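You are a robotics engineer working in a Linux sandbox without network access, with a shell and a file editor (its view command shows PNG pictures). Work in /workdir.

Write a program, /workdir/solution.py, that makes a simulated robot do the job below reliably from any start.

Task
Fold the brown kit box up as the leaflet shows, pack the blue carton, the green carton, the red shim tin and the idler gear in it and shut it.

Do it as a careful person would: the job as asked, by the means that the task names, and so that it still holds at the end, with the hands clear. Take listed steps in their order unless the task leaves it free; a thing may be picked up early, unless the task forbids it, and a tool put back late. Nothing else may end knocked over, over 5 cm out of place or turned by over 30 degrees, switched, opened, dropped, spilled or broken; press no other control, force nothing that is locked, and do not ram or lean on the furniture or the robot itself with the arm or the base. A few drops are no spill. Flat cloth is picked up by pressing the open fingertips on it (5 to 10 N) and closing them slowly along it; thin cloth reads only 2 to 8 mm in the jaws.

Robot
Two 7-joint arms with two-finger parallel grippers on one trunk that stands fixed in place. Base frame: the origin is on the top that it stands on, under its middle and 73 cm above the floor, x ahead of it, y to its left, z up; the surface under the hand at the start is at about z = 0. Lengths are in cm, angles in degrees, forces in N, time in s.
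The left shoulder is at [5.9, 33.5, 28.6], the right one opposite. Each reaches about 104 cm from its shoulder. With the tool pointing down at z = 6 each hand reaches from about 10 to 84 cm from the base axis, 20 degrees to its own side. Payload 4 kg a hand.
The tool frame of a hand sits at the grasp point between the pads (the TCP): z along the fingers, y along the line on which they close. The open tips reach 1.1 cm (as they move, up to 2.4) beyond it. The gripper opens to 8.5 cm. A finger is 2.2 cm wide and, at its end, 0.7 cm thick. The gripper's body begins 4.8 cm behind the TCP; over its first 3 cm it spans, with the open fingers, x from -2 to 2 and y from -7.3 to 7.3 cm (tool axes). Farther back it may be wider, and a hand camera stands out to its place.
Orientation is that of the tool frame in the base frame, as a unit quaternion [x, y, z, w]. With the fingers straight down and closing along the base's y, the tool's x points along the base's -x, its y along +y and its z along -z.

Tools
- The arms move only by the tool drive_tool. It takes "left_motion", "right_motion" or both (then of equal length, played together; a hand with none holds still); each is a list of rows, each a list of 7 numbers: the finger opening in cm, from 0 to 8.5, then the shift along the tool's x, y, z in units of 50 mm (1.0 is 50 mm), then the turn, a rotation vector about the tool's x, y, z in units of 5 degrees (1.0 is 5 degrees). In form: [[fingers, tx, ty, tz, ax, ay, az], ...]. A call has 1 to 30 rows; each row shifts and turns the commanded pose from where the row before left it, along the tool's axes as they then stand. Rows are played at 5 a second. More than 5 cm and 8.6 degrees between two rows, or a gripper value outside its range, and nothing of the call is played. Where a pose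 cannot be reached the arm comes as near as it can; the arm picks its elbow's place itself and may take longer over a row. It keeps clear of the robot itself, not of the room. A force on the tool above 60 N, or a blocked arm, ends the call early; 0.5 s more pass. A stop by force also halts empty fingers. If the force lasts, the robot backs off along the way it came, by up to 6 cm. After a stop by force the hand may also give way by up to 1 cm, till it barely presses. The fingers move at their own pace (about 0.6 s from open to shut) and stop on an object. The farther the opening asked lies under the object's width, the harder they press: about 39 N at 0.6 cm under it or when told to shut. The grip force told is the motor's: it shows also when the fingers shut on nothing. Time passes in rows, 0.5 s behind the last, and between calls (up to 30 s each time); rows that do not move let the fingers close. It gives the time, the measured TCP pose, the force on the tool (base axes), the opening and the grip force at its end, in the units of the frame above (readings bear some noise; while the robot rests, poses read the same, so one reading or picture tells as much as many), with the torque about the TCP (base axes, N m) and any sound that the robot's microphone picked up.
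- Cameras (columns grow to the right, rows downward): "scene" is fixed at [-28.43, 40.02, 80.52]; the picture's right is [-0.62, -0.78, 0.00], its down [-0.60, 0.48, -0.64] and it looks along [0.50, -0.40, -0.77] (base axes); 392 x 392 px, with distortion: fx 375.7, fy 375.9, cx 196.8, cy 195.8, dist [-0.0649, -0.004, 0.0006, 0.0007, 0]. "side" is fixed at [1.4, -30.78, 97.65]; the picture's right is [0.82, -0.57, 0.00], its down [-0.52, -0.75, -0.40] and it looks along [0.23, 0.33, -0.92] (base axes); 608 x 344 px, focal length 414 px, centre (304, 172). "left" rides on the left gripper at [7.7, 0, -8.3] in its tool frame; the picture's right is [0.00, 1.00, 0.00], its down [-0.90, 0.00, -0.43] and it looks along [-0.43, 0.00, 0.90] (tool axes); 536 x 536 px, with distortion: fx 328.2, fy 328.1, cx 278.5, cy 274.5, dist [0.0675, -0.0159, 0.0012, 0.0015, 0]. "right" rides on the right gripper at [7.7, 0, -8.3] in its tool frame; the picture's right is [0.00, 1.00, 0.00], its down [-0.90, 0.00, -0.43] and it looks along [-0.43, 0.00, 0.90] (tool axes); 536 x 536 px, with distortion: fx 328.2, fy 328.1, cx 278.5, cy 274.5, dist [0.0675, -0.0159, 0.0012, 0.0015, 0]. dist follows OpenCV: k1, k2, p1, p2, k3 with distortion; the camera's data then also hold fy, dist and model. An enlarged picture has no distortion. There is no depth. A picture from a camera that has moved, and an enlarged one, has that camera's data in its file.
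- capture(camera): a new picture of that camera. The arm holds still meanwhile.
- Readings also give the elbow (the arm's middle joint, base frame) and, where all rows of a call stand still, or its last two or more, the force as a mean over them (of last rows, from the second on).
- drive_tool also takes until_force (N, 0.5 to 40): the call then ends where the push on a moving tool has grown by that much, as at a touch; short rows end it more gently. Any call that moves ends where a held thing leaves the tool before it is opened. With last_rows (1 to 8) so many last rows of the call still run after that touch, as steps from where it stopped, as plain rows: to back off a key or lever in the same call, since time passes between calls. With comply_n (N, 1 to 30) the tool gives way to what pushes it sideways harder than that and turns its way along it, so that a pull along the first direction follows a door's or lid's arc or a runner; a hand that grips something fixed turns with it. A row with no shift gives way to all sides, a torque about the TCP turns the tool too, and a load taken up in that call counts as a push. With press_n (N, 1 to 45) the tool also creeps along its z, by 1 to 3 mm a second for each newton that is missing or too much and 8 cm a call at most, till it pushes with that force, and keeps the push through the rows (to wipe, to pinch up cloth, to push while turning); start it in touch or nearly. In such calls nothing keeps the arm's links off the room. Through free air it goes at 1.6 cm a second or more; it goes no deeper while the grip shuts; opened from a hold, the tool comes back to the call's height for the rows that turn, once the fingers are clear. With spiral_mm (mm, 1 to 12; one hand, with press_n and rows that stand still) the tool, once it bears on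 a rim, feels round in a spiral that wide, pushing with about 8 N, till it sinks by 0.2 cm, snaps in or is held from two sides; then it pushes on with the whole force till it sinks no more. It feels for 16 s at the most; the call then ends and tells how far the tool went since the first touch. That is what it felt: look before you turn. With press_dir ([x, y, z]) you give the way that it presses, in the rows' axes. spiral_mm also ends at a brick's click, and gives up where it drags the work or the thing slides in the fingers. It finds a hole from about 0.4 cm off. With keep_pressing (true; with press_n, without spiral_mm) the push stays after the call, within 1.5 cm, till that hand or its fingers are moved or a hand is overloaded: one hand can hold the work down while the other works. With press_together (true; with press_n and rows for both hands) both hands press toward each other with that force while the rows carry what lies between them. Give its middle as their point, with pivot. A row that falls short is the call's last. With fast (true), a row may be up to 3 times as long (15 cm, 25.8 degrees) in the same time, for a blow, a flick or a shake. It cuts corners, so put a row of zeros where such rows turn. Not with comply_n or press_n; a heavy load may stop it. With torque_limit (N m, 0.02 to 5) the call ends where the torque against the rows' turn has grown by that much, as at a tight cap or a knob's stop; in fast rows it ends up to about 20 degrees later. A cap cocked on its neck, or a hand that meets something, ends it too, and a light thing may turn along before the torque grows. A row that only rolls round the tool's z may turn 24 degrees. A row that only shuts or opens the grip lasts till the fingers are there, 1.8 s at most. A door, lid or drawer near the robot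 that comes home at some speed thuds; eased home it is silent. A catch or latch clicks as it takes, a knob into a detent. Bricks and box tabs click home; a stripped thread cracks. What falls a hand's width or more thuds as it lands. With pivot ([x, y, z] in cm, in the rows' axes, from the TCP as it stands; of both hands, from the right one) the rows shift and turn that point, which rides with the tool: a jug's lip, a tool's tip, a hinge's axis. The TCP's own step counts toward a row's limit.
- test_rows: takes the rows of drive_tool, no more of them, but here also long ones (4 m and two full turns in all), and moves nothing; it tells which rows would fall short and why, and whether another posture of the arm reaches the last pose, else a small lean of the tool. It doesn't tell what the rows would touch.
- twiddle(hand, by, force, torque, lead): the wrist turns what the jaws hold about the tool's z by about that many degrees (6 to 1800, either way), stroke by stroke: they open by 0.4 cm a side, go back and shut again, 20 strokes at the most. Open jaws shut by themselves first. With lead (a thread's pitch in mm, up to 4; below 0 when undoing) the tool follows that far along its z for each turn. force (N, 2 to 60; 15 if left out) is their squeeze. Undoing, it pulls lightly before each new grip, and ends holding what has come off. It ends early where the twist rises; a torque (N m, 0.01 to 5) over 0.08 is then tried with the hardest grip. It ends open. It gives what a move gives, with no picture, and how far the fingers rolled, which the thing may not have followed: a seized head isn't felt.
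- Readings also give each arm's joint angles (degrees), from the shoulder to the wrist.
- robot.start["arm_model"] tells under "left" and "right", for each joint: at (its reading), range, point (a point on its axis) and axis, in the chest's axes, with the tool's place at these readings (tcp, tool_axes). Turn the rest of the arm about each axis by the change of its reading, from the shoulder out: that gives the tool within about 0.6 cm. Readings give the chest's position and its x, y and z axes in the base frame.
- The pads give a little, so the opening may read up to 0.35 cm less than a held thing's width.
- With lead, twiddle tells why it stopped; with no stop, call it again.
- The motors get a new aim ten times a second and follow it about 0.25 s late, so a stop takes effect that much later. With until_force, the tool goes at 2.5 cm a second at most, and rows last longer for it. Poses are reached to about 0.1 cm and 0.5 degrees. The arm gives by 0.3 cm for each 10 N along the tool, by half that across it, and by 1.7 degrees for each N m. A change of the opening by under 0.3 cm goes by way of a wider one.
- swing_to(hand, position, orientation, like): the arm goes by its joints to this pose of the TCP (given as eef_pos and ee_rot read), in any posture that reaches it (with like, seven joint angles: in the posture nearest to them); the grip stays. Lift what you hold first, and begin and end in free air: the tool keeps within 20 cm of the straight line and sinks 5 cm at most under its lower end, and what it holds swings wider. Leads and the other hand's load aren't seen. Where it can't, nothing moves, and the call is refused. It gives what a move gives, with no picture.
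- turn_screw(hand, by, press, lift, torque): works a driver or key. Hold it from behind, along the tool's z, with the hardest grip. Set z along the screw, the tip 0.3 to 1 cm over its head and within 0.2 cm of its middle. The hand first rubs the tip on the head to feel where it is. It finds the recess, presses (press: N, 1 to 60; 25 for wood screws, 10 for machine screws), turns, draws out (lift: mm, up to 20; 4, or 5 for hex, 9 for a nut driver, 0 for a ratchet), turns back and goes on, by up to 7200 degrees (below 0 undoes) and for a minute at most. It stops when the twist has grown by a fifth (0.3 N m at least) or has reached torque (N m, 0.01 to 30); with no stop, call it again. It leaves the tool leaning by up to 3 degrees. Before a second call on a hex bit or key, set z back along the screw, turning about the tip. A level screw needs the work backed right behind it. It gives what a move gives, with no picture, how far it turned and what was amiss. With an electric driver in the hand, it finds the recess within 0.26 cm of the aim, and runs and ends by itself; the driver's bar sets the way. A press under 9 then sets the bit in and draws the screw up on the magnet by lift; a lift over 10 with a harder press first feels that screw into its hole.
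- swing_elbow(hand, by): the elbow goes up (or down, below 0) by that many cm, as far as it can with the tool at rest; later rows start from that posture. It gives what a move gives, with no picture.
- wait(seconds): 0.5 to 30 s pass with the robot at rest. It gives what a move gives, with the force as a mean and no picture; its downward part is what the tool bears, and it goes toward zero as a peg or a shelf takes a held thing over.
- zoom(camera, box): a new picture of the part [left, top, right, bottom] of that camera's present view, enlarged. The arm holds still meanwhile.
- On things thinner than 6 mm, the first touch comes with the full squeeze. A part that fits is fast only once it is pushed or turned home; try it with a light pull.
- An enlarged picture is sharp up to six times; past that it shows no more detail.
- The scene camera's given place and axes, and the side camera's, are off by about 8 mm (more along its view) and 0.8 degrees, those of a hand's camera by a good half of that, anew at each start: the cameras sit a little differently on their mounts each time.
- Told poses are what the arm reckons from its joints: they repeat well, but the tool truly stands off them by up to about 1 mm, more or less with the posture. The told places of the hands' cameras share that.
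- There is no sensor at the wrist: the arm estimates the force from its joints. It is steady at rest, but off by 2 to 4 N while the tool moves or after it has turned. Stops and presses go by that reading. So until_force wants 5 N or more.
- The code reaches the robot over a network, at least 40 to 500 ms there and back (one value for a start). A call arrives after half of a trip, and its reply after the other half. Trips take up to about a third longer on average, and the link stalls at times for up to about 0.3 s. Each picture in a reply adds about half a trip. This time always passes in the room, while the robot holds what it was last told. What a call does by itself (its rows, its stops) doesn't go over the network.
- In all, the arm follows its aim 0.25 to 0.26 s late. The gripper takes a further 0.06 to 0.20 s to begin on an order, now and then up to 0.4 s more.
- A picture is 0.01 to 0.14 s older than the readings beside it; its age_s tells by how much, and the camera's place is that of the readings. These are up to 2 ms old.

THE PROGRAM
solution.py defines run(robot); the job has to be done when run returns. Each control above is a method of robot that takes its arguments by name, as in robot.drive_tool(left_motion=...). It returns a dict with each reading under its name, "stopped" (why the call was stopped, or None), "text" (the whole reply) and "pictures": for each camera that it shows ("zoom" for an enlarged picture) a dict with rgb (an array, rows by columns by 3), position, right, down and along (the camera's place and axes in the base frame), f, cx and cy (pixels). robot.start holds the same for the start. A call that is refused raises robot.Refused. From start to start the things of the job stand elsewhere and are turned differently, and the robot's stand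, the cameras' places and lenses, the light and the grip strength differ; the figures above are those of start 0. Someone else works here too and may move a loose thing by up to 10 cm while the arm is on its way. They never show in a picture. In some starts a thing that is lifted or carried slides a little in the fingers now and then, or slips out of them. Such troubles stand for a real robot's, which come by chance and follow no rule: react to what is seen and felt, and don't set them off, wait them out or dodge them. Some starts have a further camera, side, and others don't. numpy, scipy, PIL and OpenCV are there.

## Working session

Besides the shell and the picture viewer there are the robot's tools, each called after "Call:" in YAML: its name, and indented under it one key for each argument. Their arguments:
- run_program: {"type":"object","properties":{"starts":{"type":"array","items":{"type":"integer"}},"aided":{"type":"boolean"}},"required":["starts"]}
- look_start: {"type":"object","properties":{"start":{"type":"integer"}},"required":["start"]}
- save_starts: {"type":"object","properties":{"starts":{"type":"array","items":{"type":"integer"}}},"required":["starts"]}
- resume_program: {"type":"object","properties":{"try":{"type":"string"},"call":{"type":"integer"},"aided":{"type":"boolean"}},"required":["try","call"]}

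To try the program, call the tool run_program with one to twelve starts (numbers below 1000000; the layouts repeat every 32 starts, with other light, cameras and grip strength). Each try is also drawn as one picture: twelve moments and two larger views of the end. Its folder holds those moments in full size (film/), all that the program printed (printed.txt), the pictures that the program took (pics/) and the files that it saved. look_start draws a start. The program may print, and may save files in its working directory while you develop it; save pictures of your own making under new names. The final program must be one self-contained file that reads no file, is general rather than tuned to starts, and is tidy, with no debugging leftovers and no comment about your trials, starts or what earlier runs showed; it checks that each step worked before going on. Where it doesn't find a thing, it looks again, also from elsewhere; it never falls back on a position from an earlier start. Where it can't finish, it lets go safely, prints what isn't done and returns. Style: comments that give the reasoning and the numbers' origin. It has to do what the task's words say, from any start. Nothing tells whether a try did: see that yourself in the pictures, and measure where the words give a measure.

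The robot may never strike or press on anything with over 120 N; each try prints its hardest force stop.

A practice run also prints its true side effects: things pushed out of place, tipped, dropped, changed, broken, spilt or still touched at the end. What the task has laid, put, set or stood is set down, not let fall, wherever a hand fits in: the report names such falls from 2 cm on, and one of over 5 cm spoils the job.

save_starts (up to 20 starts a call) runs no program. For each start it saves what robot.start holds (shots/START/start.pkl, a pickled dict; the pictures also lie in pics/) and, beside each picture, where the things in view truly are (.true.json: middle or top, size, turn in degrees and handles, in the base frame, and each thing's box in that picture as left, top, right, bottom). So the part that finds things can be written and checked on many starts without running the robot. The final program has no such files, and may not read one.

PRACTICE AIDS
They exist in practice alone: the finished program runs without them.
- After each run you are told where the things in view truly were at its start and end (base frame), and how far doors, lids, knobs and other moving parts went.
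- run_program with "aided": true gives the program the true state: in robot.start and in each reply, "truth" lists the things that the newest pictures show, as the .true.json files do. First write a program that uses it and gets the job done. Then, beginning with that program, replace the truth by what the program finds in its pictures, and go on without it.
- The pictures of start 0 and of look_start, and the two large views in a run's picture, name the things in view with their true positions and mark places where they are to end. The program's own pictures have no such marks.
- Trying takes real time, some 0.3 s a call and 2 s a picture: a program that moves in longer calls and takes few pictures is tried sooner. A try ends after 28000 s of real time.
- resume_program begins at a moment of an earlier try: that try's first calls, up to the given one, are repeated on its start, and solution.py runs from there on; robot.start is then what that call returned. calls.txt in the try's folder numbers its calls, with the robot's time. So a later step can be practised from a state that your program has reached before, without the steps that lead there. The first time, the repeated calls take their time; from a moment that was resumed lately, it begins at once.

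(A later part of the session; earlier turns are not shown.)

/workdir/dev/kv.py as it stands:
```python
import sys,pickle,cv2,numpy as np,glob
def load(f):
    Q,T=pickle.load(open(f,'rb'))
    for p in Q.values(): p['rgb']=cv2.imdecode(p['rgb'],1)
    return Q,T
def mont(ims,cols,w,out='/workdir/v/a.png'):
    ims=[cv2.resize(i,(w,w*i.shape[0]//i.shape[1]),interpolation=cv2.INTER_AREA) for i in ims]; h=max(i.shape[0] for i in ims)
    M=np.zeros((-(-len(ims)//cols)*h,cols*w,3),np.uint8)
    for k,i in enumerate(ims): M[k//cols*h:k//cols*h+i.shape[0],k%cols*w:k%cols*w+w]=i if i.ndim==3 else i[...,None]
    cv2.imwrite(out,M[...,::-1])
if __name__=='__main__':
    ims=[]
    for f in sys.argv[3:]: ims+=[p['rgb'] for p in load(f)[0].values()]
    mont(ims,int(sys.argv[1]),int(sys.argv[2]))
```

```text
truly, at the start (base frame, cm): brown kit box middle [21.3, 6.9, 0.2], turned 117.0 degrees; blue carton middle [26.3, -24.2, 1.0], turned -150.0 degrees; brown kit box inside top [21.1, 6.8, 0.3], turned 117.0 degrees; green carton middle [16.2, -19.1, 0.9], turned -9.0 degrees; red shim tin middle [19.0, 40.1, 0.9], turned 144.0 degrees; idler gear middle [16.2, 24.0, 0.9], turned 72.0 degrees; brown kit box left front ear middle [34.7, 1.1, 0.2], turned to -0.0 degrees (shut 90.0, open 0.0); brown kit box left side middle [26.4, -3.2, 0.2], turned to 0.0 degrees (shut 90.0, open 0.0); brown kit box front wall middle [29.3, 11.0, 0.2], turned to -0.0 degrees (shut 90.0, open 0.0); brown kit box wall top middle [31.5, 12.2, 0.2], turned to -0.0 degrees (shut 90.0, open 0.0); brown kit box inner wall middle [33.7, 13.3, 0.2], turned to 0.0 degrees (shut 90.0, open 0.0); brown kit box left back ear middle [18.4, -7.3, 0.2], turned to 0.0 degrees (shut 90.0, open 0.0); brown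 kit box back wall middle [13.2, 2.7, 0.2], turned to -0.0 degrees (shut 90.0, open 0.0); brown kit box left lid wing middle [10.1, -10.5, 0.2], turned to 0.0 degrees (shut 90.0, open 0.0); brown kit box right front ear middle [24.3, 21.2, 0.2], turned to -0.0 degrees (shut 90.0, open 0.0)
truly, at the end (base frame, cm): brown kit box middle [31.0, -1.1, 0.2], turned 110.0 degrees; blue carton middle [31.9, 3.1, 1.3], turned -160.0 degrees; brown kit box inside top [30.8, -1.2, 0.3], turned 110.0 degrees; green carton middle [34.8, -3.8, 1.2], turned 20.0 degrees; red shim tin middle [27.0, 1.1, 1.2], turned 154.0 degrees; idler gear middle [29.5, -5.9, 1.2], turned 101.0 degrees; brown kit box right front ear middle [35.0, 7.2, 2.3], turned to 89.5 degrees (shut 90.0, open 0.0); brown kit box left lid wing middle [33.5, -9.4, 2.8], turned to 92.4 degrees (shut 90.0, open 0.0); brown kit box left side middle [34.1, -9.8, 2.3], turned to 89.2 degrees (shut 90.0, open 0.0); brown kit box wall top middle [37.2, 1.1, 4.5], turned to 81.8 degrees (shut 90.0, open 0.0); brown kit box left front ear middle [39.4, -5.0, 2.3], turned to 89.5 degrees (shut 90.0, open 0.0); brown kit box front wall middle [37.5, 1.2, 2.3], turned to 89.4 degrees (shut 90.0, open 0.0); brown kit box lid flap middle [36.4, 0.8, 2.6], turned to 85.9 degrees (shut 90.0, open 0.0); brown kit box inner wall middle [36.8, 1.0, 2.4], turned to 97.2 degrees (shut 90.0, open 0.0); brown kit box right lid wing middle [27.7, 6.8, 2.8], turned to 94.5 degrees (shut 90.0, open 0.0); brown kit box right side middle [27.9, 7.5, 2.3], turned to 89.2 degrees (shut 90.0, open 0.0)
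truly, parts that move: brown kit box left front ear turns from 90 (shut) to 0 (open) degrees: -0 at the start, -69.3 to 159.7 on the way, 89.5 at the end; brown kit box left side turns from 90 (shut) to 0 (open) degrees: 0 at the start, -0.1 to 157.9 on the way, 89.2 at the end; brown kit box front wall turns from 90 (shut) to 0 (open) degrees: -0 at the start, -0.1 to 90.7 on the way, 89.4 at the end; brown kit box wall top turns from 90 (shut) to 0 (open) degrees: -0 at the start, -0 to 97.6 on the way, 81.8 at the end; brown kit box inner wall turns from 90 (shut) to 0 (open) degrees: 0 at the start, -0.1 to 110.2 on the way, 97.2 at the end; brown kit box left back ear turns from 90 (shut) to 0 (open) degrees: 0 at the start, -69.3 to 163.8 on the way, 89.5 at the end; brown kit box back wall turns from 90 (shut) to 0 (open) degrees: -0 at the start, -0.4 to 90.6 on the way, 87.1 at the end; brown kit box left lid wing turns from 90 (shut) to 0 (open) degrees: 0 at the start, -0.3 to 167.8 on the way, 92.4 at the end

start 103: the program ran to its end; ended at 542 s after 269 calls; force stops 0; side effects: none; picture: runs/075_start103/film.png
truly, at the start (base frame, cm): brown kit box middle [19.3, -0.8, 0.2], turned 87.0 degrees; blue carton middle [35.2, -20.1, 1.0], turned 27.0 degrees; brown kit box inside top [19.1, -0.8, 0.3], turned 87.0 degrees; green carton middle [23.6, -30.5, 0.9], turned -146.0 degrees; red shim tin middle [29.3, 23.1, 0.9], turned 43.0 degrees; idler gear middle [19.9, 20.2, 0.9], turned 143.0 degrees; brown kit box right front ear middle [29.1, 10.1, 0.2], turned to -0.0 degrees (shut 90.0, open 0.0); brown kit box inner wall middle [33.3, -1.4, 0.2], turned to 0.0 degrees (shut 90.0, open 0.0); brown kit box wall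 top middle [30.8, -1.3, 0.2], turned to -0.0 degrees (shut 90.0, open 0.0); brown kit box front wall middle [28.3, -1.2, 0.2], turned to -0.0 degrees (shut 90.0, open 0.0); brown kit box left front ear middle [28.0, -12.5, 0.2], turned to -0.0 degrees (shut 90.0, open 0.0); brown kit box right side middle [19.8, 10.5, 0.2], turned to 0.0 degrees (shut 90.0, open 0.0); brown kit box left side middle [18.8, -12.1, 0.2], turned to 0.0 degrees (shut 90.0, open 0.0); brown kit box right back ear middle [10.8, 10.9, 0.2], turned to 0.0 degrees (shut 90.0, open 0.0)
truly, at the end (base frame, cm): brown kit box middle [31.1, -1.2, 0.2], turned 110.0 degrees; blue carton middle [32.1, 3.1, 1.3], turned 20.0 degrees; brown kit box inside top [30.9, -1.3, 0.3], turned 110.0 degrees; green carton middle [29.3, -5.8, 1.2], turned -70.0 degrees; red shim tin middle [34.8, -3.8, 1.2], turned 73.0 degrees; idler gear middle [27.1, 1.2, 1.2], turned -177.0 degrees; brown kit box left lid wing middle [33.6, -9.4, 2.8], turned to 95.4 degrees (shut 90.0, open 0.0); brown kit box right front ear middle [35.0, 7.1, 2.3], turned to 89.5 degrees (shut 90.0, open 0.0); brown kit box left side middle [34.2, -9.8, 2.3], turned to 89.2 degrees (shut 90.0, open 0.0); brown kit box wall top middle [37.3, 1.1, 4.5], turned to 83.4 degrees (shut 90.0, open 0.0); brown kit box left front ear middle [39.5, -5.0, 2.3], turned to 89.5 degrees (shut 90.0, open 0.0); brown kit box front wall middle [37.6, 1.2, 2.3], turned to 89.3 degrees (shut 90.0, open 0.0); brown kit box lid flap middle [36.5, 0.8, 2.6], turned to 86.0 degrees (shut 90.0, open 0.0); brown kit box inner wall middle [36.9, 0.9, 2.4], turned to 95.6 degrees (shut 90.0, open 0.0); brown kit box right lid wing middle [27.7, 6.6, 2.8],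 turned to 95.4 degrees (shut 90.0, open 0.0); brown kit box right side middle [27.9, 7.4, 2.3], turned to 89.2 degrees (shut 90.0, open 0.0)
truly, parts that move: brown kit box right front ear turns from 90 (shut) to 0 (open) degrees: -0 at the start, -68.9 to 159.5 on the way, 89.5 at the end; brown kit box inner wall turns from 90 (shut) to 0 (open) degrees: 0 at the start, 0 to 109.3 on the way, 95.6 at the end; brown kit box wall top turns from 90 (shut) to 0 (open) degrees: -0 at the start, -0 to 97.7 on the way, 83.4 at the end; brown kit box front wall turns from 90 (shut) to 0 (open) degrees: -0 at the start, -0 to 90.7 on the way, 89.3 at the end; brown kit box left front ear turns from 90 (shut) to 0 (open) degrees: -0 at the start, -65.7 to 160.8 on the way, 89.5 at the end; brown kit box right side turns from 90 (shut) to 0 (open) degrees: 0 at the start, 0 to 157.8 on the way, 89.2 at the end; brown kit box left side turns from 90 (shut) to 0 (open) degrees: 0 at the start, 0 to 156.9 on the way, 89.2 at the end; brown kit box right back ear turns from 90 (shut) to 0 (open) degrees: 0 at the start, -68.9 to 159.3 on the way, 89.5 at the end

start 104: the program ran to its end; ended at 544 s after 275 calls; force stops 0; side effects: none; picture: runs/075_start104/film.png
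truly, at the start (base frame, cm): brown kit box middle [21.9, 2.2, 0.2], turned 111.0 degrees; blue carton middle [18.3, -19.4, 1.0], turned -120.0 degrees; brown kit box inside top [21.8, 2.1, 0.3], turned 111.0 degrees; green carton middle [27.8, -21.5, 0.9], turned 135.0 degrees; red shim tin middle [16.4, 31.6, 0.9], turned -37.0 degrees; idler gear middle [13.5, 21.3, 0.9], turned -60.0 degrees; brown kit box inner wall middle [35.0, 7.2, 0.2], turned to 0.0 degrees (shut 90.0, open 0.0); brown kit box right front ear middle [26.5, 16.1, 0.2], turned to -0.0 degrees (shut 90.0, open 0.0); brown kit box wall top middle [32.7, 6.4, 0.2], turned to -0.0 degrees (shut 90.0, open 0.0); brown kit box front wall middle [30.4, 5.5, 0.2], turned to -0.0 degrees (shut 90.0, open 0.0); brown kit box left front ear middle [34.7, -5.0, 0.2], turned to -0.0 degrees (shut 90.0, open 0.0); brown kit box right side middle [17.8, 12.7, 0.2], turned to 0.0 degrees (shut 90.0, open 0.0); brown kit box left side middle [26.0, -8.4, 0.2], turned to 0.0 degrees (shut 90.0, open 0.0); brown kit box left back ear middle [17.6, -11.6, 0.2], turned to 0.0 degrees (shut 90.0, open 0.0); brown kit box right back ear middle [9.4, 9.4, 0.2], turned to 0.0 degrees (shut 90.0, open 0.0)
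truly, at the end (base frame, cm): brown kit box middle [31.3, -1.2, 0.2], turned 110.0 degrees; blue carton middle [34.9, -3.7, 1.3], turned -71.0 degrees; brown kit box inside top [31.1, -1.3, 0.3], turned 110.0 degrees; green carton middle [32.5, 3.2, 1.2], turned 110.0 degrees; red shim tin middle [29.4, -5.8, 1.2], turned -27.0 degrees; idler gear middle [27.1, 1.4, 1.2], turned -20.0 degrees; brown kit box left lid wing middle [33.7, -9.5, 2.8], turned to 91.4 degrees (shut 90.0, open 0.0); brown kit box right front ear middle [35.3, 7.1, 2.3], turned to 89.5 degrees (shut 90.0, open 0.0); brown kit box left side middle [34.3, -9.8, 2.3], turned to 89.2 degrees (shut 90.0, open 0.0); brown kit box wall top middle [37.5, 1.0, 4.5], turned to 84.9 degrees (shut 90.0, open 0.0); brown kit box left front ear middle [39.6, -5.1, 2.3], turned to 89.5 degrees (shut 90.0, open 0.0); brown kit box front wall middle [37.8, 1.1, 2.3], turned to 89.3 degrees (shut 90.0, open 0.0); brown kit box lid flap middle [36.7, 0.7, 2.6], turned to 85.9 degrees (shut 90.0, open 0.0); brown kit box right lid wing middle [27.9, 6.7, 2.8], turned to 93.8 degrees (shut 90.0, open 0.0); brown kit box inner wall middle [37.1, 0.9, 2.4], turned to 94.1 degrees (shut 90.0, open 0.0); brown kit box right side middle [28.2, 7.4, 2.3], turned to 89.2 degrees (shut 90.0, open 0.0)
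truly, parts that move: brown kit box inner wall turns from 90 (shut) to 0 (open) degrees: 0 at the start, 0 to 107.7 on the way, 94.1 at the end; brown kit box right front ear turns from 90 (shut) to 0 (open) degrees: -0 at the start, -68 to 160 on the way, 89.5 at the end; brown kit box wall top turns from 90 (shut) to 0 (open) degrees: -0 at the start, -0.1 to 98.2 on the way, 84.9 at the end; brown kit box front wall turns from 90 (shut) to 0 (open) degrees: -0 at the start, -0 to 90.7 on the way, 89.3 at the end; brown kit box left front ear turns from 90 (shut) to 0 (open) degrees: -0 at the start, -71.2 to 160.3 on the way, 89.5 at the end; brown kit box right side turns from 90 (shut) to 0 (open) degrees: 0 at the start, 0 to 157.6 on the way, 89.2 at the end; brown kit box left side turns from 90 (shut) to 0 (open) degrees: 0 at the start, 0 to 158.5 on the way, 89.2 at the end; brown kit box left back ear turns from 90 (shut) to 0 (open) degrees: 0 at the start, -71.2 to 163 on the way, 89.3 at the end

start 106: the program ran to its end; ended at 521 s after 289 calls; force stops 0; side effects: none; picture: runs/075_start106/film.png
truly, at the start (base frame, cm): brown kit box middle [24.1, 2.4, 0.2], turned 88.0 degrees; blue carton middle [30.8, -18.4, 1.0], turned -50.0 degrees; brown kit box inside top [24.0, 2.4, 0.3], turned 88.0 degrees; green carton middle [11.0, -22.6, 0.9], turned 148.0 degrees; red shim tin middle [33.1, 19.8, 0.9], turned -100.0 degrees; idler gear middle [24.4, 21.4, 0.9], turned -47.0 degrees; brown kit box right front ear middle [33.7, 13.5, 0.2], turned to -0.0 degrees (shut 90.0, open 0.0); brown kit box inner wall middle [38.1, 2.1, 0.2], turned to 0.0 degrees (shut 90.0, open 0.0); brown kit box wall top middle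 [35.7, 2.1, 0.2], turned to -0.0 degrees (shut 90.0, open 0.0); brown kit box front wall middle [33.2, 2.2, 0.2], turned to -0.0 degrees (shut 90.0, open 0.0); brown kit box right side middle [24.4, 13.7, 0.2], turned to 0.0 degrees (shut 90.0, open 0.0); brown kit box left front ear middle [33.1, -9.1, 0.2], turned to -0.0 degrees (shut 90.0, open 0.0); brown kit box left side middle [23.8, -8.9, 0.2], turned to 0.0 degrees (shut 90.0, open 0.0); brown kit box right back ear middle [15.4, 14.0, 0.2], turned to 0.0 degrees (shut 90.0, open 0.0); brown kit box back wall middle [15.1, 2.7, 0.2], turned to -0.0 degrees (shut 90.0, open 0.0); brown kit box left back ear middle [14.8, -8.6, 0.2], turned to 0.0 degrees (shut 90.0, open 0.0)
truly, at the end (base frame, cm): brown kit box middle [30.8, -1.1, 0.2], turned 110.0 degrees; blue carton middle [34.7, -3.9, 1.3], turned -70.0 degrees; brown kit box inside top [30.7, -1.2, 0.3], turned 110.0 degrees; green carton middle [29.2, -5.8, 1.2], turned 110.0 degrees; red shim tin middle [32.1, 3.1, 1.2], turned -70.0 degrees; idler gear middle [27.0, 1.2, 1.2], turned -17.0 degrees; brown kit box right front ear middle [34.9, 7.2, 2.3], turned to 89.5 degrees (shut 90.0, open 0.0); brown kit box left lid wing middle [33.3, -9.3, 2.7], turned to 94.8 degrees (shut 90.0, open 0.0); brown kit box left side middle [33.9, -9.8, 2.3], turned to 89.3 degrees (shut 90.0, open 0.0); brown kit box wall top middle [37.0, 1.1, 4.5], turned to 82.9 degrees (shut 90.0, open 0.0); brown kit box left front ear middle [39.2, -5.0, 2.3], turned to 89.5 degrees (shut 90.0, open 0.0); brown kit box front wall middle [37.4, 1.2, 2.3], turned to 89.4 degrees (shut 90.0, open 0.0); brown kit box inner wall middle [36.7, 1.0, 2.4], turned to 96.1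 degrees (shut 90.0, open 0.0); brown kit box right lid wing middle [27.5, 6.8, 2.7], turned to 94.8 degrees (shut 90.0, open 0.0); brown kit box lid flap middle [36.3, 0.8, 2.4], turned to 85.4 degrees (shut 90.0, open 0.0); brown kit box right side middle [27.7, 7.5, 2.3], turned to 89.3 degrees (shut 90.0, open 0.0)
truly, parts that move: brown kit box right front ear turns from 90 (shut) to 0 (open) degrees: -0 at the start, -69.6 to 158.9 on the way, 89.5 at the end; brown kit box inner wall turns from 90 (shut) to 0 (open) degrees: 0 at the start, 0 to 109.7 on the way, 96.1 at the end; brown kit box wall top turns from 90 (shut) to 0 (open) degrees: -0 at the start, -0 to 97.3 on the way, 82.9 at the end; brown kit box front wall turns from 90 (shut) to 0 (open) degrees: -0 at the start, -0 to 90.7 on the way, 89.4 at the end; brown kit box right side turns from 90 (shut) to 0 (open) degrees: 0 at the start, 0 to 158 on the way, 89.3 at the end; brown kit box left front ear turns from 90 (shut) to 0 (open) degrees: -0 at the start, -65.9 to 160.1 on the way, 89.5 at the end; brown kit box left side turns from 90 (shut) to 0 (open) degrees: 0 at the start, 0 to 156.9 on the way, 89.3 at the end; brown kit box right back ear turns from 90 (shut) to 0 (open) degrees: 0 at the start, -69.6 to 161.8 on the way, 89.5 at the end

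start 108: the program ran to its end; ended at 565 s after 288 calls; force stops 0; side effects: none; picture: runs/075_start108/film.png
truly, at the start (base frame, cm): brown kit box middle [21.7, -7.4, 0.2], turned 119.0 degrees; blue carton middle [35.3, -24.2, 1.0], turned 86.0 degrees; brown kit box inside top [21.6, -7.5, 0.3], turned 119.0 degrees; green carton middle [22.9, -30.9, 0.9], turned 80.0 degrees; red shim tin middle [21.6, 17.3, 0.9], turned -125.0 degrees; idler gear middle [16.3, 26.4, 0.9], turned 111.0 degrees; brown kit box inner wall middle [34.0, -0.7, 0.2], turned to 0.0 degrees (shut 90.0, open 0.0); brown kit box left front ear middle [35.3, -12.8, 0.2], turned to -0.0 degrees (shut 90.0, open 0.0); brown kit box wall top middle [31.9, -1.8, 0.2], turned to -0.0 degrees (shut 90.0, open 0.0); brown kit box left side middle [27.2, -17.3, 0.2], turned to 0.0 degrees (shut 90.0, open 0.0); brown kit box front wall middle [29.7, -3.0, 0.2], turned to -0.0 degrees (shut 90.0, open 0.0); brown kit box right front ear middle [24.4, 7.0, 0.2], turned to -0.0 degrees (shut 90.0, open 0.0); brown kit box left back ear middle [19.3, -21.7, 0.2], turned to 0.0 degrees (shut 90.0, open 0.0)
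truly, at the end (base frame, cm): brown kit box middle [31.2, -1.2, 0.2], turned 110.0 degrees; blue carton middle [32.4, 3.2, 1.3], turned 110.0 degrees; brown kit box inside top [31.0, -1.2, 0.3], turned 110.0 degrees; green carton middle [26.9, 1.2, 1.2], turned 110.0 degrees; red shim tin middle [35.0, -3.8, 1.2], turned -76.0 degrees; idler gear middle [29.7, -5.6, 1.2], turned 150.0 degrees; brown kit box left lid wing middle [33.7, -9.4, 2.8], turned to 95.2 degrees (shut 90.0, open 0.0); brown kit box right front ear middle [35.2, 7.2, 2.3], turned to 89.5 degrees (shut 90.0, open 0.0); brown kit box left side middle [34.3, -9.8, 2.3], turned to 89.2 degrees (shut 90.0, open 0.0); brown kit box wall top middle [37.4, 1.1, 4.5], turned to 84.1 degrees (shut 90.0, open 0.0); brown kit box left front ear middle [39.6, -5.0, 2.3], turned to 89.5 degrees (shut 90.0, open 0.0); brown kit box front wall middle [37.7, 1.2, 2.3], turned to 89.3 degrees (shut 90.0, open 0.0); brown kit box lid flap middle [36.6, 0.8, 2.6], turned to 85.9 degrees (shut 90.0, open 0.0); brown kit box inner wall middle [37.0, 0.9, 2.4], turned to 94.9 degrees (shut 90.0, open 0.0); brown kit box right lid wing middle [27.9, 6.7, 2.8], turned to 94.8 degrees (shut 90.0, open 0.0); brown kit box right side middle [28.1, 7.5, 2.3], turned to 89.2 degrees (shut 90.0, open 0.0)
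truly, parts that move: brown kit box inner wall turns from 90 (shut) to 0 (open) degrees: 0 at the start, 0 to 108.8 on the way, 94.9 at the end; brown kit box left front ear turns from 90 (shut) to 0 (open) degrees: -0 at the start, -69.4 to 160.5 on the way, 89.5 at the end; brown kit box wall top turns from 90 (shut) to 0 (open) degrees: -0 at the start, -0 to 98.2 on the way, 84.1 at the end; brown kit box left side turns from 90 (shut) to 0 (open) degrees: 0 at the start, -0.1 to 158 on the way, 89.2 at the end; brown kit box front wall turns from 90 (shut) to 0 (open) degrees: -0 at the start, -0 to 90.7 on the way, 89.3 at the end; brown kit box right front ear turns from 90 (shut) to 0 (open) degrees: -0 at the start, -68.1 to 158.8 on the way, 89.5 at the end; brown kit box left back ear turns from 90 (shut) to 0 (open) degrees: 0 at the start, -69.4 to 164.3 on the way, 89.3 at the end; brown kit box right side turns from 90 (shut) to 0 (open) degrees: 0 at the start, 0 to 157.6 on the way, 89.2 at the end

start 109: the program ran to its end; ended at 590 s after 322 calls; force stops 0; side effects: none; picture: runs/075_start109/film.png
truly, at the start (base frame, cm): brown kit box middle [24.2, 5.0, 0.2], turned 109.0 degrees; blue carton middle [28.7, -22.1, 1.0], turned -47.0 degrees; brown kit box inside top [24.0, 5.0, 0.3], turned 109.0 degrees; green carton middle [11.2, -19.0, 0.9], turned 162.0 degrees; red shim tin middle [31.6, 29.0, 0.9], turned -112.0 degrees; idler gear middle [23.5, 24.6, 0.9], turned 50.0 degrees; brown kit box right front ear middle [29.4, 18.7, 0.2], turned to -0.0 degrees (shut 90.0, open 0.0); brown kit box inner wall middle [37.5, 9.5, 0.2], turned to 0.0 degrees (shut 90.0, open 0.0); brown kit box wall top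 middle [35.2, 8.7, 0.2], turned to -0.0 degrees (shut 90.0, open 0.0); brown kit box left front ear middle [36.6, -2.7, 0.2], turned to -0.0 degrees (shut 90.0, open 0.0); brown kit box front wall middle [32.8, 7.9, 0.2], turned to -0.0 degrees (shut 90.0, open 0.0); brown kit box left side middle [27.8, -5.7, 0.2], turned to 0.0 degrees (shut 90.0, open 0.0); brown kit box right side middle [20.6, 15.8, 0.2], turned to 0.0 degrees (shut 90.0, open 0.0); brown kit box left back ear middle [19.2, -8.5, 0.2], turned to 0.0 degrees (shut 90.0, open 0.0); brown kit box right back ear middle [12.1, 12.9, 0.2], turned to 0.0 degrees (shut 90.0, open 0.0); brown kit box back wall middle [15.6, 2.1, 0.2], turned to -0.0 degrees (shut 90.0, open 0.0)
truly, at the end (base frame, cm): brown kit box middle [30.5, 0.0, 0.2], turned 90.0 degrees; blue carton middle [28.7, -22.1, 1.0], turned -47.0 degrees; brown kit box inside top [30.4, 0.0, 0.3], turned 90.0 degrees; green carton middle [8.1, -27.5, 0.9], turned 153.0 degrees; red shim tin middle [31.6, 29.0, 0.9], turned -112.0 degrees; idler gear middle [23.5, 24.6, 0.9], turned 50.0 degrees; brown kit box right front ear middle [37.1, 6.4, 2.3], turned to 89.5 degrees (shut 90.0, open 0.0); brown kit box left front ear middle [37.1, -6.5, 2.3], turned to 89.5 degrees (shut 90.0, open 0.0); brown kit box right side middle [30.5, 9.2, 2.3], turned to 89.6 degrees (shut 90.0, open 0.0); brown kit box left side middle [30.5, -9.2, 2.3], turned to 89.0 degrees (shut 90.0, open 0.0); brown kit box wall top middle [37.1, 0.0, 4.5], turned to 85.2 degrees (shut 90.0, open 0.0); brown kit box inner wall middle [36.8, 0.0, 2.4], turned to 93.8 degrees (shut 90.0, open 0.0); brown kit box front wall middle [37.5, 0.0, 2.3], turned to 89.3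 degrees (shut 90.0, open 0.0); brown kit box right back ear middle [23.9, 6.7, 2.3], turned to 89.0 degrees (shut 90.0, open 0.0); brown kit box left back ear middle [24.0, -6.8, 2.3], turned to 90.5 degrees (shut 90.0, open 0.0); brown kit box right lid wing middle [16.1, 8.5, 8.3], turned to 96.6 degrees (shut 90.0, open 0.0)
truly, parts that move: brown kit box right front ear turns from 90 (shut) to 0 (open) degrees: -0 at the start, -68.3 to 160.1 on the way, 89.5 at the end; brown kit box inner wall turns from 90 (shut) to 0 (open) degrees: 0 at the start, 0 to 111.2 on the way, 93.8 at the end; brown kit box wall top turns from 90 (shut) to 0 (open) degrees: -0 at the start, -0 to 97.6 on the way, 85.2 at the end; brown kit box left front ear turns from 90 (shut) to 0 (open) degrees: -0 at the start, -70.7 to 162.2 on the way, 89.5 at the end; brown kit box front wall turns from 90 (shut) to 0 (open) degrees: -0 at the start, -0 to 90.6 on the way, 89.3 at the end; brown kit box left side turns from 90 (shut) to 0 (open) degrees: 0 at the start, 0 to 158.4 on the way, 89 at the end; brown kit box right side turns from 90 (shut) to 0 (open) degrees: 0 at the start, 0 to 157.6 on the way, 89.6 at the end; brown kit box left back ear turns from 90 (shut) to 0 (open) degrees: 0 at the start, -70.6 to 165.4 on the way, 90.5 at the end

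start 110: the program ran to its end; ended at 563 s after 300 calls; force stops 0; side effects: none; picture: runs/075_start110/film.png
truly, at the start (base frame, cm): brown kit box middle [20.9, 4.0, 0.2], turned 92.0 degrees; blue carton middle [26.3, -18.2, 1.0], turned 170.0 degrees; brown kit box inside top [20.8, 4.0, 0.3], turned 92.0 degrees; green carton middle [18.5, -27.6, 0.9], turned -107.0 degrees; red shim tin middle [35.7, 21.9, 0.9], turned 135.0 degrees; idler gear middle [27.1, 23.0, 0.9], turned 162.0 degrees; brown kit box right front ear middle [29.7, 15.7, 0.2], turned to -0.0 degrees (shut 90.0, open 0.0); brown kit box inner wall middle [34.9, 4.6, 0.2], turned to 0.0 degrees (shut 90.0, open 0.0); brown kit box wall top middle [32.5, 4.5, 0.2], turned to -0.0 degrees (shut 90.0, open 0.0); brown kit box left front ear middle [30.7, -6.9, 0.2], turned to -0.0 degrees (shut 90.0, open 0.0); brown kit box front wall middle [30.0, 4.4, 0.2], turned to -0.0 degrees (shut 90.0, open 0.0); brown kit box right side middle [20.5, 15.3, 0.2], turned to 0.0 degrees (shut 90.0, open 0.0); brown kit box left side middle [21.4, -7.3, 0.2], turned to 0.0 degrees (shut 90.0, open 0.0)
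truly, at the end (base frame, cm): brown kit box middle [30.8, -1.1, 0.2], turned 110.0 degrees; blue carton middle [34.1, -3.9, 1.3], turned 110.0 degrees; brown kit box inside top [30.7, -1.2, 0.3], turned 110.0 degrees; green carton middle [28.8, -6.1, 1.2], turned -70.0 degrees; red shim tin middle [32.0, 3.1, 1.2], turned 166.0 degrees; idler gear middle [26.8, 1.2, 1.2], turned -168.0 degrees; brown kit box left lid wing middle [33.3, -9.3, 2.7], turned to 95.0 degrees (shut 90.0, open 0.0); brown kit box right front ear middle [34.8, 7.2, 2.3], turned to 89.5 degrees (shut 90.0, open 0.0); brown kit box left side middle [34.0, -9.8, 2.3], turned to 89.3 degrees (shut 90.0, open 0.0); brown kit box wall top middle [37.0, 1.1, 4.5], turned to 78.5 degrees (shut 90.0, open 0.0); brown kit box left front ear middle [39.2, -5.0, 2.3], turned to 89.5 degrees (shut 90.0, open 0.0); brown kit box front wall middle [37.4, 1.2, 2.3], turned to 89.4 degrees (shut 90.0, open 0.0); brown kit box inner wall middle [36.7, 1.0, 2.5], turned to 100.4 degrees (shut 90.0, open 0.0); brown kit box lid flap middle [36.3, 0.8, 2.5], turned to 85.7 degrees (shut 90.0, open 0.0); brown kit box right lid wing middle [27.5, 6.8, 2.7], turned to 94.7 degrees (shut 90.0, open 0.0); brown kit box right side middle [27.7, 7.5, 2.3], turned to 89.3 degrees (shut 90.0, open 0.0)
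truly, parts that move: brown kit box right front ear turns from 90 (shut) to 0 (open) degrees: -0 at the start, -70.6 to 159.2 on the way, 89.5 at the end; brown kit box inner wall turns from 90 (shut) to 0 (open) degrees: 0 at the start, 0 to 108.7 on the way, 100.4 at the end; brown kit box wall top turns from 90 (shut) to 0 (open) degrees: -0 at the start, -0 to 87.8 on the way, 78.5 at the end; brown kit box left front ear turns from 90 (shut) to 0 (open) degrees: -0 at the start, -70.7 to 161 on the way, 89.5 at the end; brown kit box front wall turns from 90 (shut) to 0 (open) degrees: -0 at the start, -0 to 90.6 on the way, 89.4 at the end; brown kit box right side turns from 90 (shut) to 0 (open) degrees: 0 at the start, 0 to 158.3 on the way, 89.3 at the end; brown kit box left side turns from 90 (shut) to 0 (open) degrees: 0 at the start, 0 to 158.4 on the way, 89.3 at the end; brown kit box right back ear turns from 90 (shut) to 0 (open) degrees: 0 at the start, -70.6 to 160.1 on the way, 89.4 at the end

start 112: the program ran to its end; ended at 589 s after 272 calls; force stops 0; side effects: none; picture: runs/075_start112/film.png
truly, at the start (base frame, cm): brown kit box middle [21.2, -3.4, 0.2], turned 92.0 degrees; blue carton middle [28.7, -37.4, 1.0], turned -131.0 degrees; brown kit box inside top [21.0, -3.4, 0.3], turned 92.0 degrees; green carton middle [0.4, -21.8, 0.9], turned 123.0 degrees; red shim tin middle [3.5, 22.0, 0.9], turned 160.0 degrees; idler gear middle [14.4, 16.0, 0.9], turned 162.0 degrees; brown kit box inner wall middle [35.2, -3.0, 0.2], turned to -0.0 degrees (shut 90.0, open 0.0); brown kit box wall top middle [32.8, -3.1, 0.2], turned to -0.0 degrees (shut 90.0, open 0.0); brown kit box right front ear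 middle [30.2, 8.2, 0.2], turned to -0.0 degrees (shut 90.0, open 0.0); brown kit box left front ear middle [30.8, -14.4, 0.2], turned to -0.0 degrees (shut 90.0, open 0.0); brown kit box front wall middle [30.3, -3.1, 0.2], turned to -0.0 degrees (shut 90.0, open 0.0); brown kit box left side middle [21.5, -14.7, 0.2], turned to 0.0 degrees (shut 90.0, open 0.0); brown kit box right side middle [20.9, 7.9, 0.2], turned to 0.0 degrees (shut 90.0, open 0.0)
truly, at the end (base frame, cm): brown kit box middle [31.4, -1.3, 0.2], turned 109.0 degrees; blue carton middle [32.3, 3.1, 1.3], turned -70.0 degrees; brown kit box inside top [31.3, -1.3, 0.3], turned 109.0 degrees; green carton middle [27.2, 1.3, 1.2], turned 19.0 degrees; red shim tin middle [29.6, -5.6, 1.2], turned -141.0 degrees; idler gear middle [35.0, -3.8, 1.2], turned 141.0 degrees; brown kit box right front ear middle [35.5, 7.0, 2.3], turned to 89.5 degrees (shut 90.0, open 0.0); brown kit box left lid wing middle [33.8, -9.5, 2.8], turned to 95.1 degrees (shut 90.0, open 0.0); brown kit box left side middle [34.5, -9.9, 2.3], turned to 89.2 degrees (shut 90.0, open 0.0); brown kit box wall top middle [37.6, 0.9, 4.5], turned to 82.7 degrees (shut 90.0, open 0.0); brown kit box left front ear middle [39.8, -5.2, 2.3], turned to 89.5 degrees (shut 90.0, open 0.0); brown kit box right lid wing middle [28.1, 6.6, 2.8], turned to 95.2 degrees (shut 90.0, open 0.0); brown kit box front wall middle [38.0, 1.0, 2.3], turned to 89.4 degrees (shut 90.0, open 0.0); brown kit box lid flap middle [36.9, 0.7, 2.6], turned to 85.9 degrees (shut 90.0, open 0.0); brown kit box inner wall middle [37.3, 0.8, 2.4], turned to 96.3 degrees (shut 90.0, open 0.0); brown kit box right side middle [28.4, 7.4, 2.3], turned to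 89.2 degrees (shut 90.0, open 0.0)
truly, parts that move: brown kit box inner wall turns from 90 (shut) to 0 (open) degrees: -0 at the start, -0 to 109.4 on the way, 96.3 at the end; brown kit box wall top turns from 90 (shut) to 0 (open) degrees: -0 at the start, -0 to 97.5 on the way, 82.7 at the end; brown kit box right front ear turns from 90 (shut) to 0 (open) degrees: -0 at the start, -66 to 161.2 on the way, 89.5 at the end; brown kit box left front ear turns from 90 (shut) to 0 (open) degrees: -0 at the start, -72.7 to 158.9 on the way, 89.5 at the end; brown kit box front wall turns from 90 (shut) to 0 (open) degrees: -0 at the start, -0 to 90.7 on the way, 89.4 at the end; brown kit box left side turns from 90 (shut) to 0 (open) degrees: 0 at the start, 0 to 159 on the way, 89.2 at the end; brown kit box right side turns from 90 (shut) to 0 (open) degrees: 0 at the start, 0 to 157 on the way, 89.2 at the end; brown kit box right back ear turns from 90 (shut) to 0 (open) degrees: 0 at the start, -66 to 164.2 on the way, 89.5 at the end

start 113: the program ran to its end; ended at 728 s after 379 calls; force stops 0; side effects: none; picture: runs/075_start113/film.png
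truly, at the start (base frame, cm): brown kit box middle [14.5, 6.6, 0.2], turned -93.0 degrees; blue carton middle [25.3, 24.0, 1.0], turned -40.0 degrees; brown kit box inside top [14.7, 6.6, 0.3], turned -93.0 degrees; green carton middle [16.6, 31.6, 0.9], turned 161.0 degrees; red shim tin middle [19.0, -23.0, 0.9], turned -34.0 degrees; idler gear middle [27.4, -15.6, 0.9], turned 107.0 degrees; leaflet middle [53.2, 5.7, 13.3], turned -87.0 degrees; brown kit box right lid wing middle [31.8, -4.8, 0.2], turned to 0.0 degrees (shut 90.0, open 0.0); brown kit box lid flap middle [40.2, 5.1, 0.2], turned to 0.0 degrees (shut 90.0, open 0.0); brown kit box lid middle [32.1, 5.5, 0.2], turned to -0.0 degrees (shut 90.0, open 0.0); brown kit box right back ear middle [22.9, -5.2, 0.2], turned to 0.0 degrees (shut 90.0, open 0.0); brown kit box back wall middle [23.6, 6.0, 0.2], turned to -0.0 degrees (shut 90.0, open 0.0); brown kit box left lid wing middle [33.0, 15.8, 0.2], turned to 0.0 degrees (shut 90.0, open 0.0); brown kit box right side middle [13.9, -4.7, 0.2], turned to 0.0 degrees (shut 90.0, open 0.0); brown kit box left back ear middle [24.2, 17.3, 0.2], turned to 0.0 degrees (shut 90.0, open 0.0); door lever middle [67.2, 66.2, 29.1], turned to -0.0 degrees (shut 0.0, open 40.0)
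truly, at the end (base frame, cm): brown kit box middle [31.1, -1.2, 0.2], turned 111.0 degrees; blue carton middle [34.8, -3.9, 1.3], turned 21.0 degrees; brown kit box inside top [30.9, -1.3, 0.3], turned 111.0 degrees; green carton middle [29.2, -5.9, 1.2], turned -159.0 degrees; red shim tin middle [31.9, 3.1, 1.2], turned -35.0 degrees; idler gear middle [26.3, 0.9, 1.2], turned 105.0 degrees; brown kit box left lid wing middle [33.6, -9.4, 2.7], turned to 95.2 degrees (shut 90.0, open 0.0); brown kit box right front ear middle [35.0, 7.1, 2.3], turned to 89.5 degrees (shut 90.0, open 0.0); brown kit box left side middle [34.3, -9.8, 2.3], turned to 89.5 degrees (shut 90.0, open 0.0); brown kit box wall top middle [37.2, 1.1, 4.5], turned to 85.3 degrees (shut 90.0, open 0.0); leaflet middle [53.7, 5.8, 13.3], turned -88.0 degrees; brown kit box left front ear middle [39.5, -5.0, 2.3], turned to 89.5 degrees (shut 90.0, open 0.0); brown kit box front wall middle [37.5, 1.2, 2.3], turned to 89.3 degrees (shut 90.0, open 0.0); brown kit box inner wall middle [36.9, 1.0, 2.4], turned to 93.7 degrees (shut 90.0, open 0.0); brown kit box lid flap middle [36.5, 0.8, 2.4], turned to 85.3 degrees (shut 90.0, open 0.0); brown kit box right lid wing middle [27.6, 6.6, 2.7], turned to 95.4 degrees (shut 90.0, open 0.0)
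truly, parts that move: brown kit box right lid wing turns from 90 (shut) to 0 (open) degrees: 0 at the start, -0.3 to 172 on the way, 95.4 at the end; brown kit box lid flap turns from 90 (shut) to 0 (open) degrees: 0 at the start, -0.6 to 102.4 on the way, 85.3 at the end; brown kit box lid turns from 90 (shut) to 0 (open) degrees: -0 at the start, -0.4 to 94.2 on the way, 94.2 at the end; brown kit box right back ear turns from 90 (shut) to 0 (open) degrees: 0 at the start, -69.7 to 162 on the way, 89.3 at the end; brown kit box back wall turns from 90 (shut) to 0 (open) degrees: -0 at the start, -0.6 to 90.6 on the way, 87.2 at the end; brown kit box left lid wing turns from 90 (shut) to 0 (open) degrees: 0 at the start, -0.2 to 172 on the way, 95.2 at the end; brown kit box right side turns from 90 (shut) to 0 (open) degrees: 0 at the start, 0 to 158.1 on the way, 89.6 at the end; brown kit box left back ear turns from 90 (shut) to 0 (open) degrees: 0 at the start, -68.3 to 165.2 on the way, 89.3 at the end
```

```bash
cd /workdir && sed -i 's/ERR|MISS|LOWQ|STOP/MISS|STOP/; s/| e0\\.\[7-9\]//; s/|q0\\.\[0-7\]/|^#.*ERR|^#.*q0\\.[0-7]/; s/log.txt | cut/log.txt | grep -v "row 1[56].*\\(touch\\|left the\\)" | cut/' lgs && ./lgs "" 150 12
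```

```text
05:17:58
== 075_start100 1c 2d
#278 t553 shut_lid q1.00 [30.9,-1.2,20] back=87 lid=94 flap=86 be+=90
== 075_start102 1c 2d
#167 t345 carry q0.72 [30.4,0,0] back=38
#187 t375 transfer i e0.4 i e0.6[-2.8,-3.8] q0.74 [i[-2.9,-3.9]] [30.4,0,0] 
#207 t406 transfer r e0.3 r e0.3[-2.8,3.6] q0.74 [r[-2.9,3.5]] [30.4,0,0] 
#228 t437 transfer g e0.3 g e0.1[2.8,-3.7] q0.72 [g[2.7,-3.8]] [30.4,0,0] 
#249 t466 transfer b e0.2 b e0.2[2.3,3.7] q0.72 [b[2.2,3.7]] [30.4,0,0] 
#265 t490  i e0.3[-2.8,-3.8] r e0.3[-2.8,3.5] g e0.1[2.9,-3.7] b e0.1[2.4,3.8] q0.78 [30.5,-1.4,20] 
#281 t523 shut_lid q0.95 [31,-1.1,20] back=87 lid=94 flap=86 be+=90
== 075_start103 1c 1d
#269 t542 shut_lid q1.00 [31.1,-1.2,20] back=87 lid=94 flap=86 be+=90
== 075_start104 1c 2d
#275 t543 shut_lid q0.99 [31.3,-1.2,20] back=87 lid=94 flap=86 w+=94
== 075_start106 1c 1d
   STOP 116 stopped in row 1 (left hand): the held thing left the tool
   STOP 207 stopped in row 8 (right hand): the held thing left the tool
Trouble while trying to pack the blue carton: the blue carton slipped out
#289 t520 shut_lid q1.00 [30.8,-1.1,20] back=87 lid=94 flap=85
== 075_start108 1c 1d
#288 t565 shut_lid q1.00 [31.2,-1.2,20] back=87 lid=94 flap=86
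== 075_start109 1c 1d
   STOP 116 stopped in row 1 (left hand): the held thing left the tool
   STOP 130 stopped in row 1 (right hand): the held thing left the tool
   STOP 131 stopped in row 1 (right hand): the held thing left the tool
#159 t378 carry q0.78 [30.5,0,0] inner=94 back=39
Trouble while trying to pack the green carton: the green carton is not squarely in the fingers
Trouble while trying to pack the green carton: the green carton has moved
#193 t434 transfer g e0.1 q0.79 [30.5,0,0] 
   NOTE 221 left hand out of reach, approached as far as the arm can: row 1 (row 1: the arm would meet the robot's body; short by 0.3 cm and 0.0 degre
   NOTE 224 left hand out of reach, approached as far as the arm can: row 1 (row 1: the arm would meet the robot's body; short by 2.5 cm and 0.0 degre
Trouble while trying to pack the green carton: a pose is out of reach
#232 t474 transfer,transfer g e0.1 q0.78 [30.5,0,0] 
   NOTE 257 left hand out of reach, approached as far as the arm can: row 1 (row 1: the arm would meet the robot's body; short by 1.4 cm and 4.0 degre
== 075_start110 0c 1d
Trouble while trying to pack the blue carton: the blue carton has moved
#300 t563 shut_lid q1.00 [30.8,-1.1,20] back=87 lid=94 flap=86 be+=89
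== 075_start112 1c 1d
#154 t369 carry q0.79 [30.7,-0.1,0] back=40
#178 t410 transfer r e0.1 r e0.1[-3.1,-3.6] q0.77 [r[-3.1,-3.5]] [30.7,-0.1,0] 
#199 t453 transfer g e0.2 g e0.2[-3.1,3.7] q0.77 [g[-3.1,3.8]] [30.7,-0.1,0] 
#219 t489 transfer i e0.1 i e0.2[2.6,-3.6] q0.78 [i[2.6,-3.5]] [30.7,-0.1,0] 
#240 t525 transfer b e0.2 b e0.1[2.4,3.7] q0.77 [b[2.3,3.8]] [30.7,-0.1,0] 
#272 t589 shut_lid q1.00 [31.4,-1.3,19] back=87 lid=94 flap=86
== 075_start113 1c 8d
Trouble while trying to set the blue carton aside: the blue carton has moved
   STOP 61 stopped in row 8 (right hand): touch
#379 t728 shut_lid q1.00 [31.1,-1.2,21] back=87 lid=94 flap=85
== 075_start96 1c 9d
   STOP 43 stopped in row 8 (left hand): touch
   STOP 182 stopped in row 14 (left hand): the held thing left the tool
#388 t693 shut_lid q1.00 [30.9,-1.2,20] back=87 lid=94 flap=86 be-=89
== 075_start99 0c 9d
Trouble while trying to pack the blue carton: the blue carton has moved
#413 t717 shut_lid q1.00 [31.1,-1.2,20] back=87 lid=94 flap=86
```

```bash
cd /workdir && tail -n +22 runs/075_start109/log.txt | cut -c1-210 | tail -22; awk -F'[# ]' '$2>159 && $2<232' runs/075_start109/v.txt | cut -c1-70; python3 dev/kv.py 3 400 $(ls runs/075_start109/k*pin_green* | head -3)
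```

```text
#149 t361 fold_flap q0.97 [30.3,-1,20] top=86 lid=0 flap=45
#159 t378 carry q0.78 [30.5,0,0] inner=94 back=39
Trouble while trying to pack the green carton: the green carton is not squarely in the fingers
#176 t408 transfer g e0.2 q0.81 [g[8.1,-27.1]] [30.5,0,0] 
Trouble while trying to pack the green carton: the green carton has moved
#193 t434 transfer g e0.1 q0.79 [30.5,0,0] 
   NOTE 221 left hand out of reach, approached as far as the arm can: row 1 (row 1: the arm would meet the robot's body; short by 0.3 cm and 0.0 degrees)
   NOTE 224 left hand out of reach, approached as far as the arm can: row 1 (row 1: the arm would meet the robot's body; short by 2.5 cm and 0.0 degrees)
Trouble while trying to pack the green carton: a pose is out of reach
#232 t474 transfer,transfer g e0.1 q0.78 [30.5,0,0] 
   NOTE 257 left hand out of reach, approached as far as the arm can: row 1 (row 1: the arm would meet the robot's body; short by 1.4 cm and 4.0 degrees)
Trouble while trying to pack the green carton: a pose is out of reach
#266 t508 transfer,transfer g e0.1 q0.81 [30.5,0,0] 
   NOTE 282 left hand out of reach, approached as far as the arm can: row 1 (row 1: the arm would meet the robot's body; short by 0.3 cm and 0.0 degrees)
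Trouble while trying to pack the green carton: a pose is out of reach
#293 t549 transfer,transfer g e0.0 q0.81 [30.5,0,0] 
   NOTE 307 left hand out of reach, approached as far as the arm can: row 1 (row 1: the arm would meet the robot's body; short by 0.5 cm and 0.0 degrees)
Trouble while trying to pack the green carton: a pose is out of reach
#318 t586 transfer,transfer g e0.0 q0.82 [30.5,0,0] 
Stopped: could not pack the green carton. Not done: packing the parts, shutting the lid.
#322 t590 end [30.5,0,0] 
wall 859
#160 transfer l[15.6,42.1,18.9]F[-4,-1,-3]g8.47 r[15.6,-41.9,18.7]F[4,
#162 transfer l[-19.4,-19.2,15.5]F[-3,-1,-1]g8.47 [0.1,0.1,-0] 
#163 transfer l[-19.4,-19.2,5]F[-1,-0,-0]g8.47 [0.1,0.1,-0] 
#164 transfer l[-19.3,-19.2,5]F[-2,-1,-1]g8.47 [0.1,0.1,-0] 
#166 transfer l[-19,-19.1,3]F[-2,-1,-1]g8.47 [0.1,0.1,-0] 
#167 transfer l[-19,-19,-0.1]F[-1,1,-1]g8.47 [0.1,0.1,-0] 
#168 transfer l[-19,-19.1,0.2]F[-2,0,4] [0.1,0.1,-0] 
#169 transfer l[1.6,-18,15.5]F[-1,1,-1] [0.1,0.1,-0] 
#177 transfer l[15.5,42.1,19]F[-2,-1,-4]g8.5 r[15.8,-41.9,18.7]F[4,2,-
#179 transfer l[-19.1,-19.1,15.5]F[-2,-0,-5]g8.5 [0.1,0,0.1] 
#180 transfer l[-19,-19.1,4.9]F[-1,1,-4]g8.5 [0.1,0,0.1] 
#181 transfer l[-19,-19.1,5]F[-2,0,-4]g8.5 [0.1,0,0.1] 
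#183 transfer l[-19.1,-19.2,15.5]F[-1,1,-5]g8.5 [0.1,0,0.1] 
#185 transfer l[1.6,-18,15.5]F[-2,1,-4]g8.5 [0.1,0,0.1] 
#194 transfer l[15.4,42.1,19]F[-2,0,-4]g8.5 r[15.8,-42,18.7]F[4,2,-1]g
#197 transfer l[15.4,42,19]F[-2,0,-4]g8.5 r[15.8,-41.9,18.7]F[4,2,-1]g
#214 transfer l[-22.2,-27.3,15.9]F[-2,1,-2]g8.5 [0.1,0,0.1] 
#215 transfer l[-22.1,-27.3,5.4]F[-2,-1,-1]g8.5 [0.1,0,0.1] 
#216 transfer l[-22.1,-27.3,5.4]F[-4,0,-2]g8.5 [0.1,0,0.1] 
#218 transfer l[-22.2,-27.3,3.4]F[-2,-1,-3]g8.5 [0.1,0,0.1] 
#219 transfer l[-22.2,-27.2,0.3]F[1,1,-0]g8.5 [0.1,0,0.1] 
#220 transfer l[-22.2,-27.2,0.4]F[2,0,0]g5.77 [0.1,0,0.1] 
#221 transfer l[-22.2,-27.2,1.7]F[0,0,-1]g5.77 [0.1,0,0.1] 
#222 transfer l[-22.2,-27.2,0.5]F[0,-1,-0]g5.77 [0.1,0,0.1] 
#223 transfer l[-22.2,-27.2,0.5]F[0,0,-0]g6.93 [0.1,0,0.1] 
#224 transfer l[-22.2,-27.2,1.9]F[-0,-1,-0]g6.93 [0.1,0,0.1] 
```

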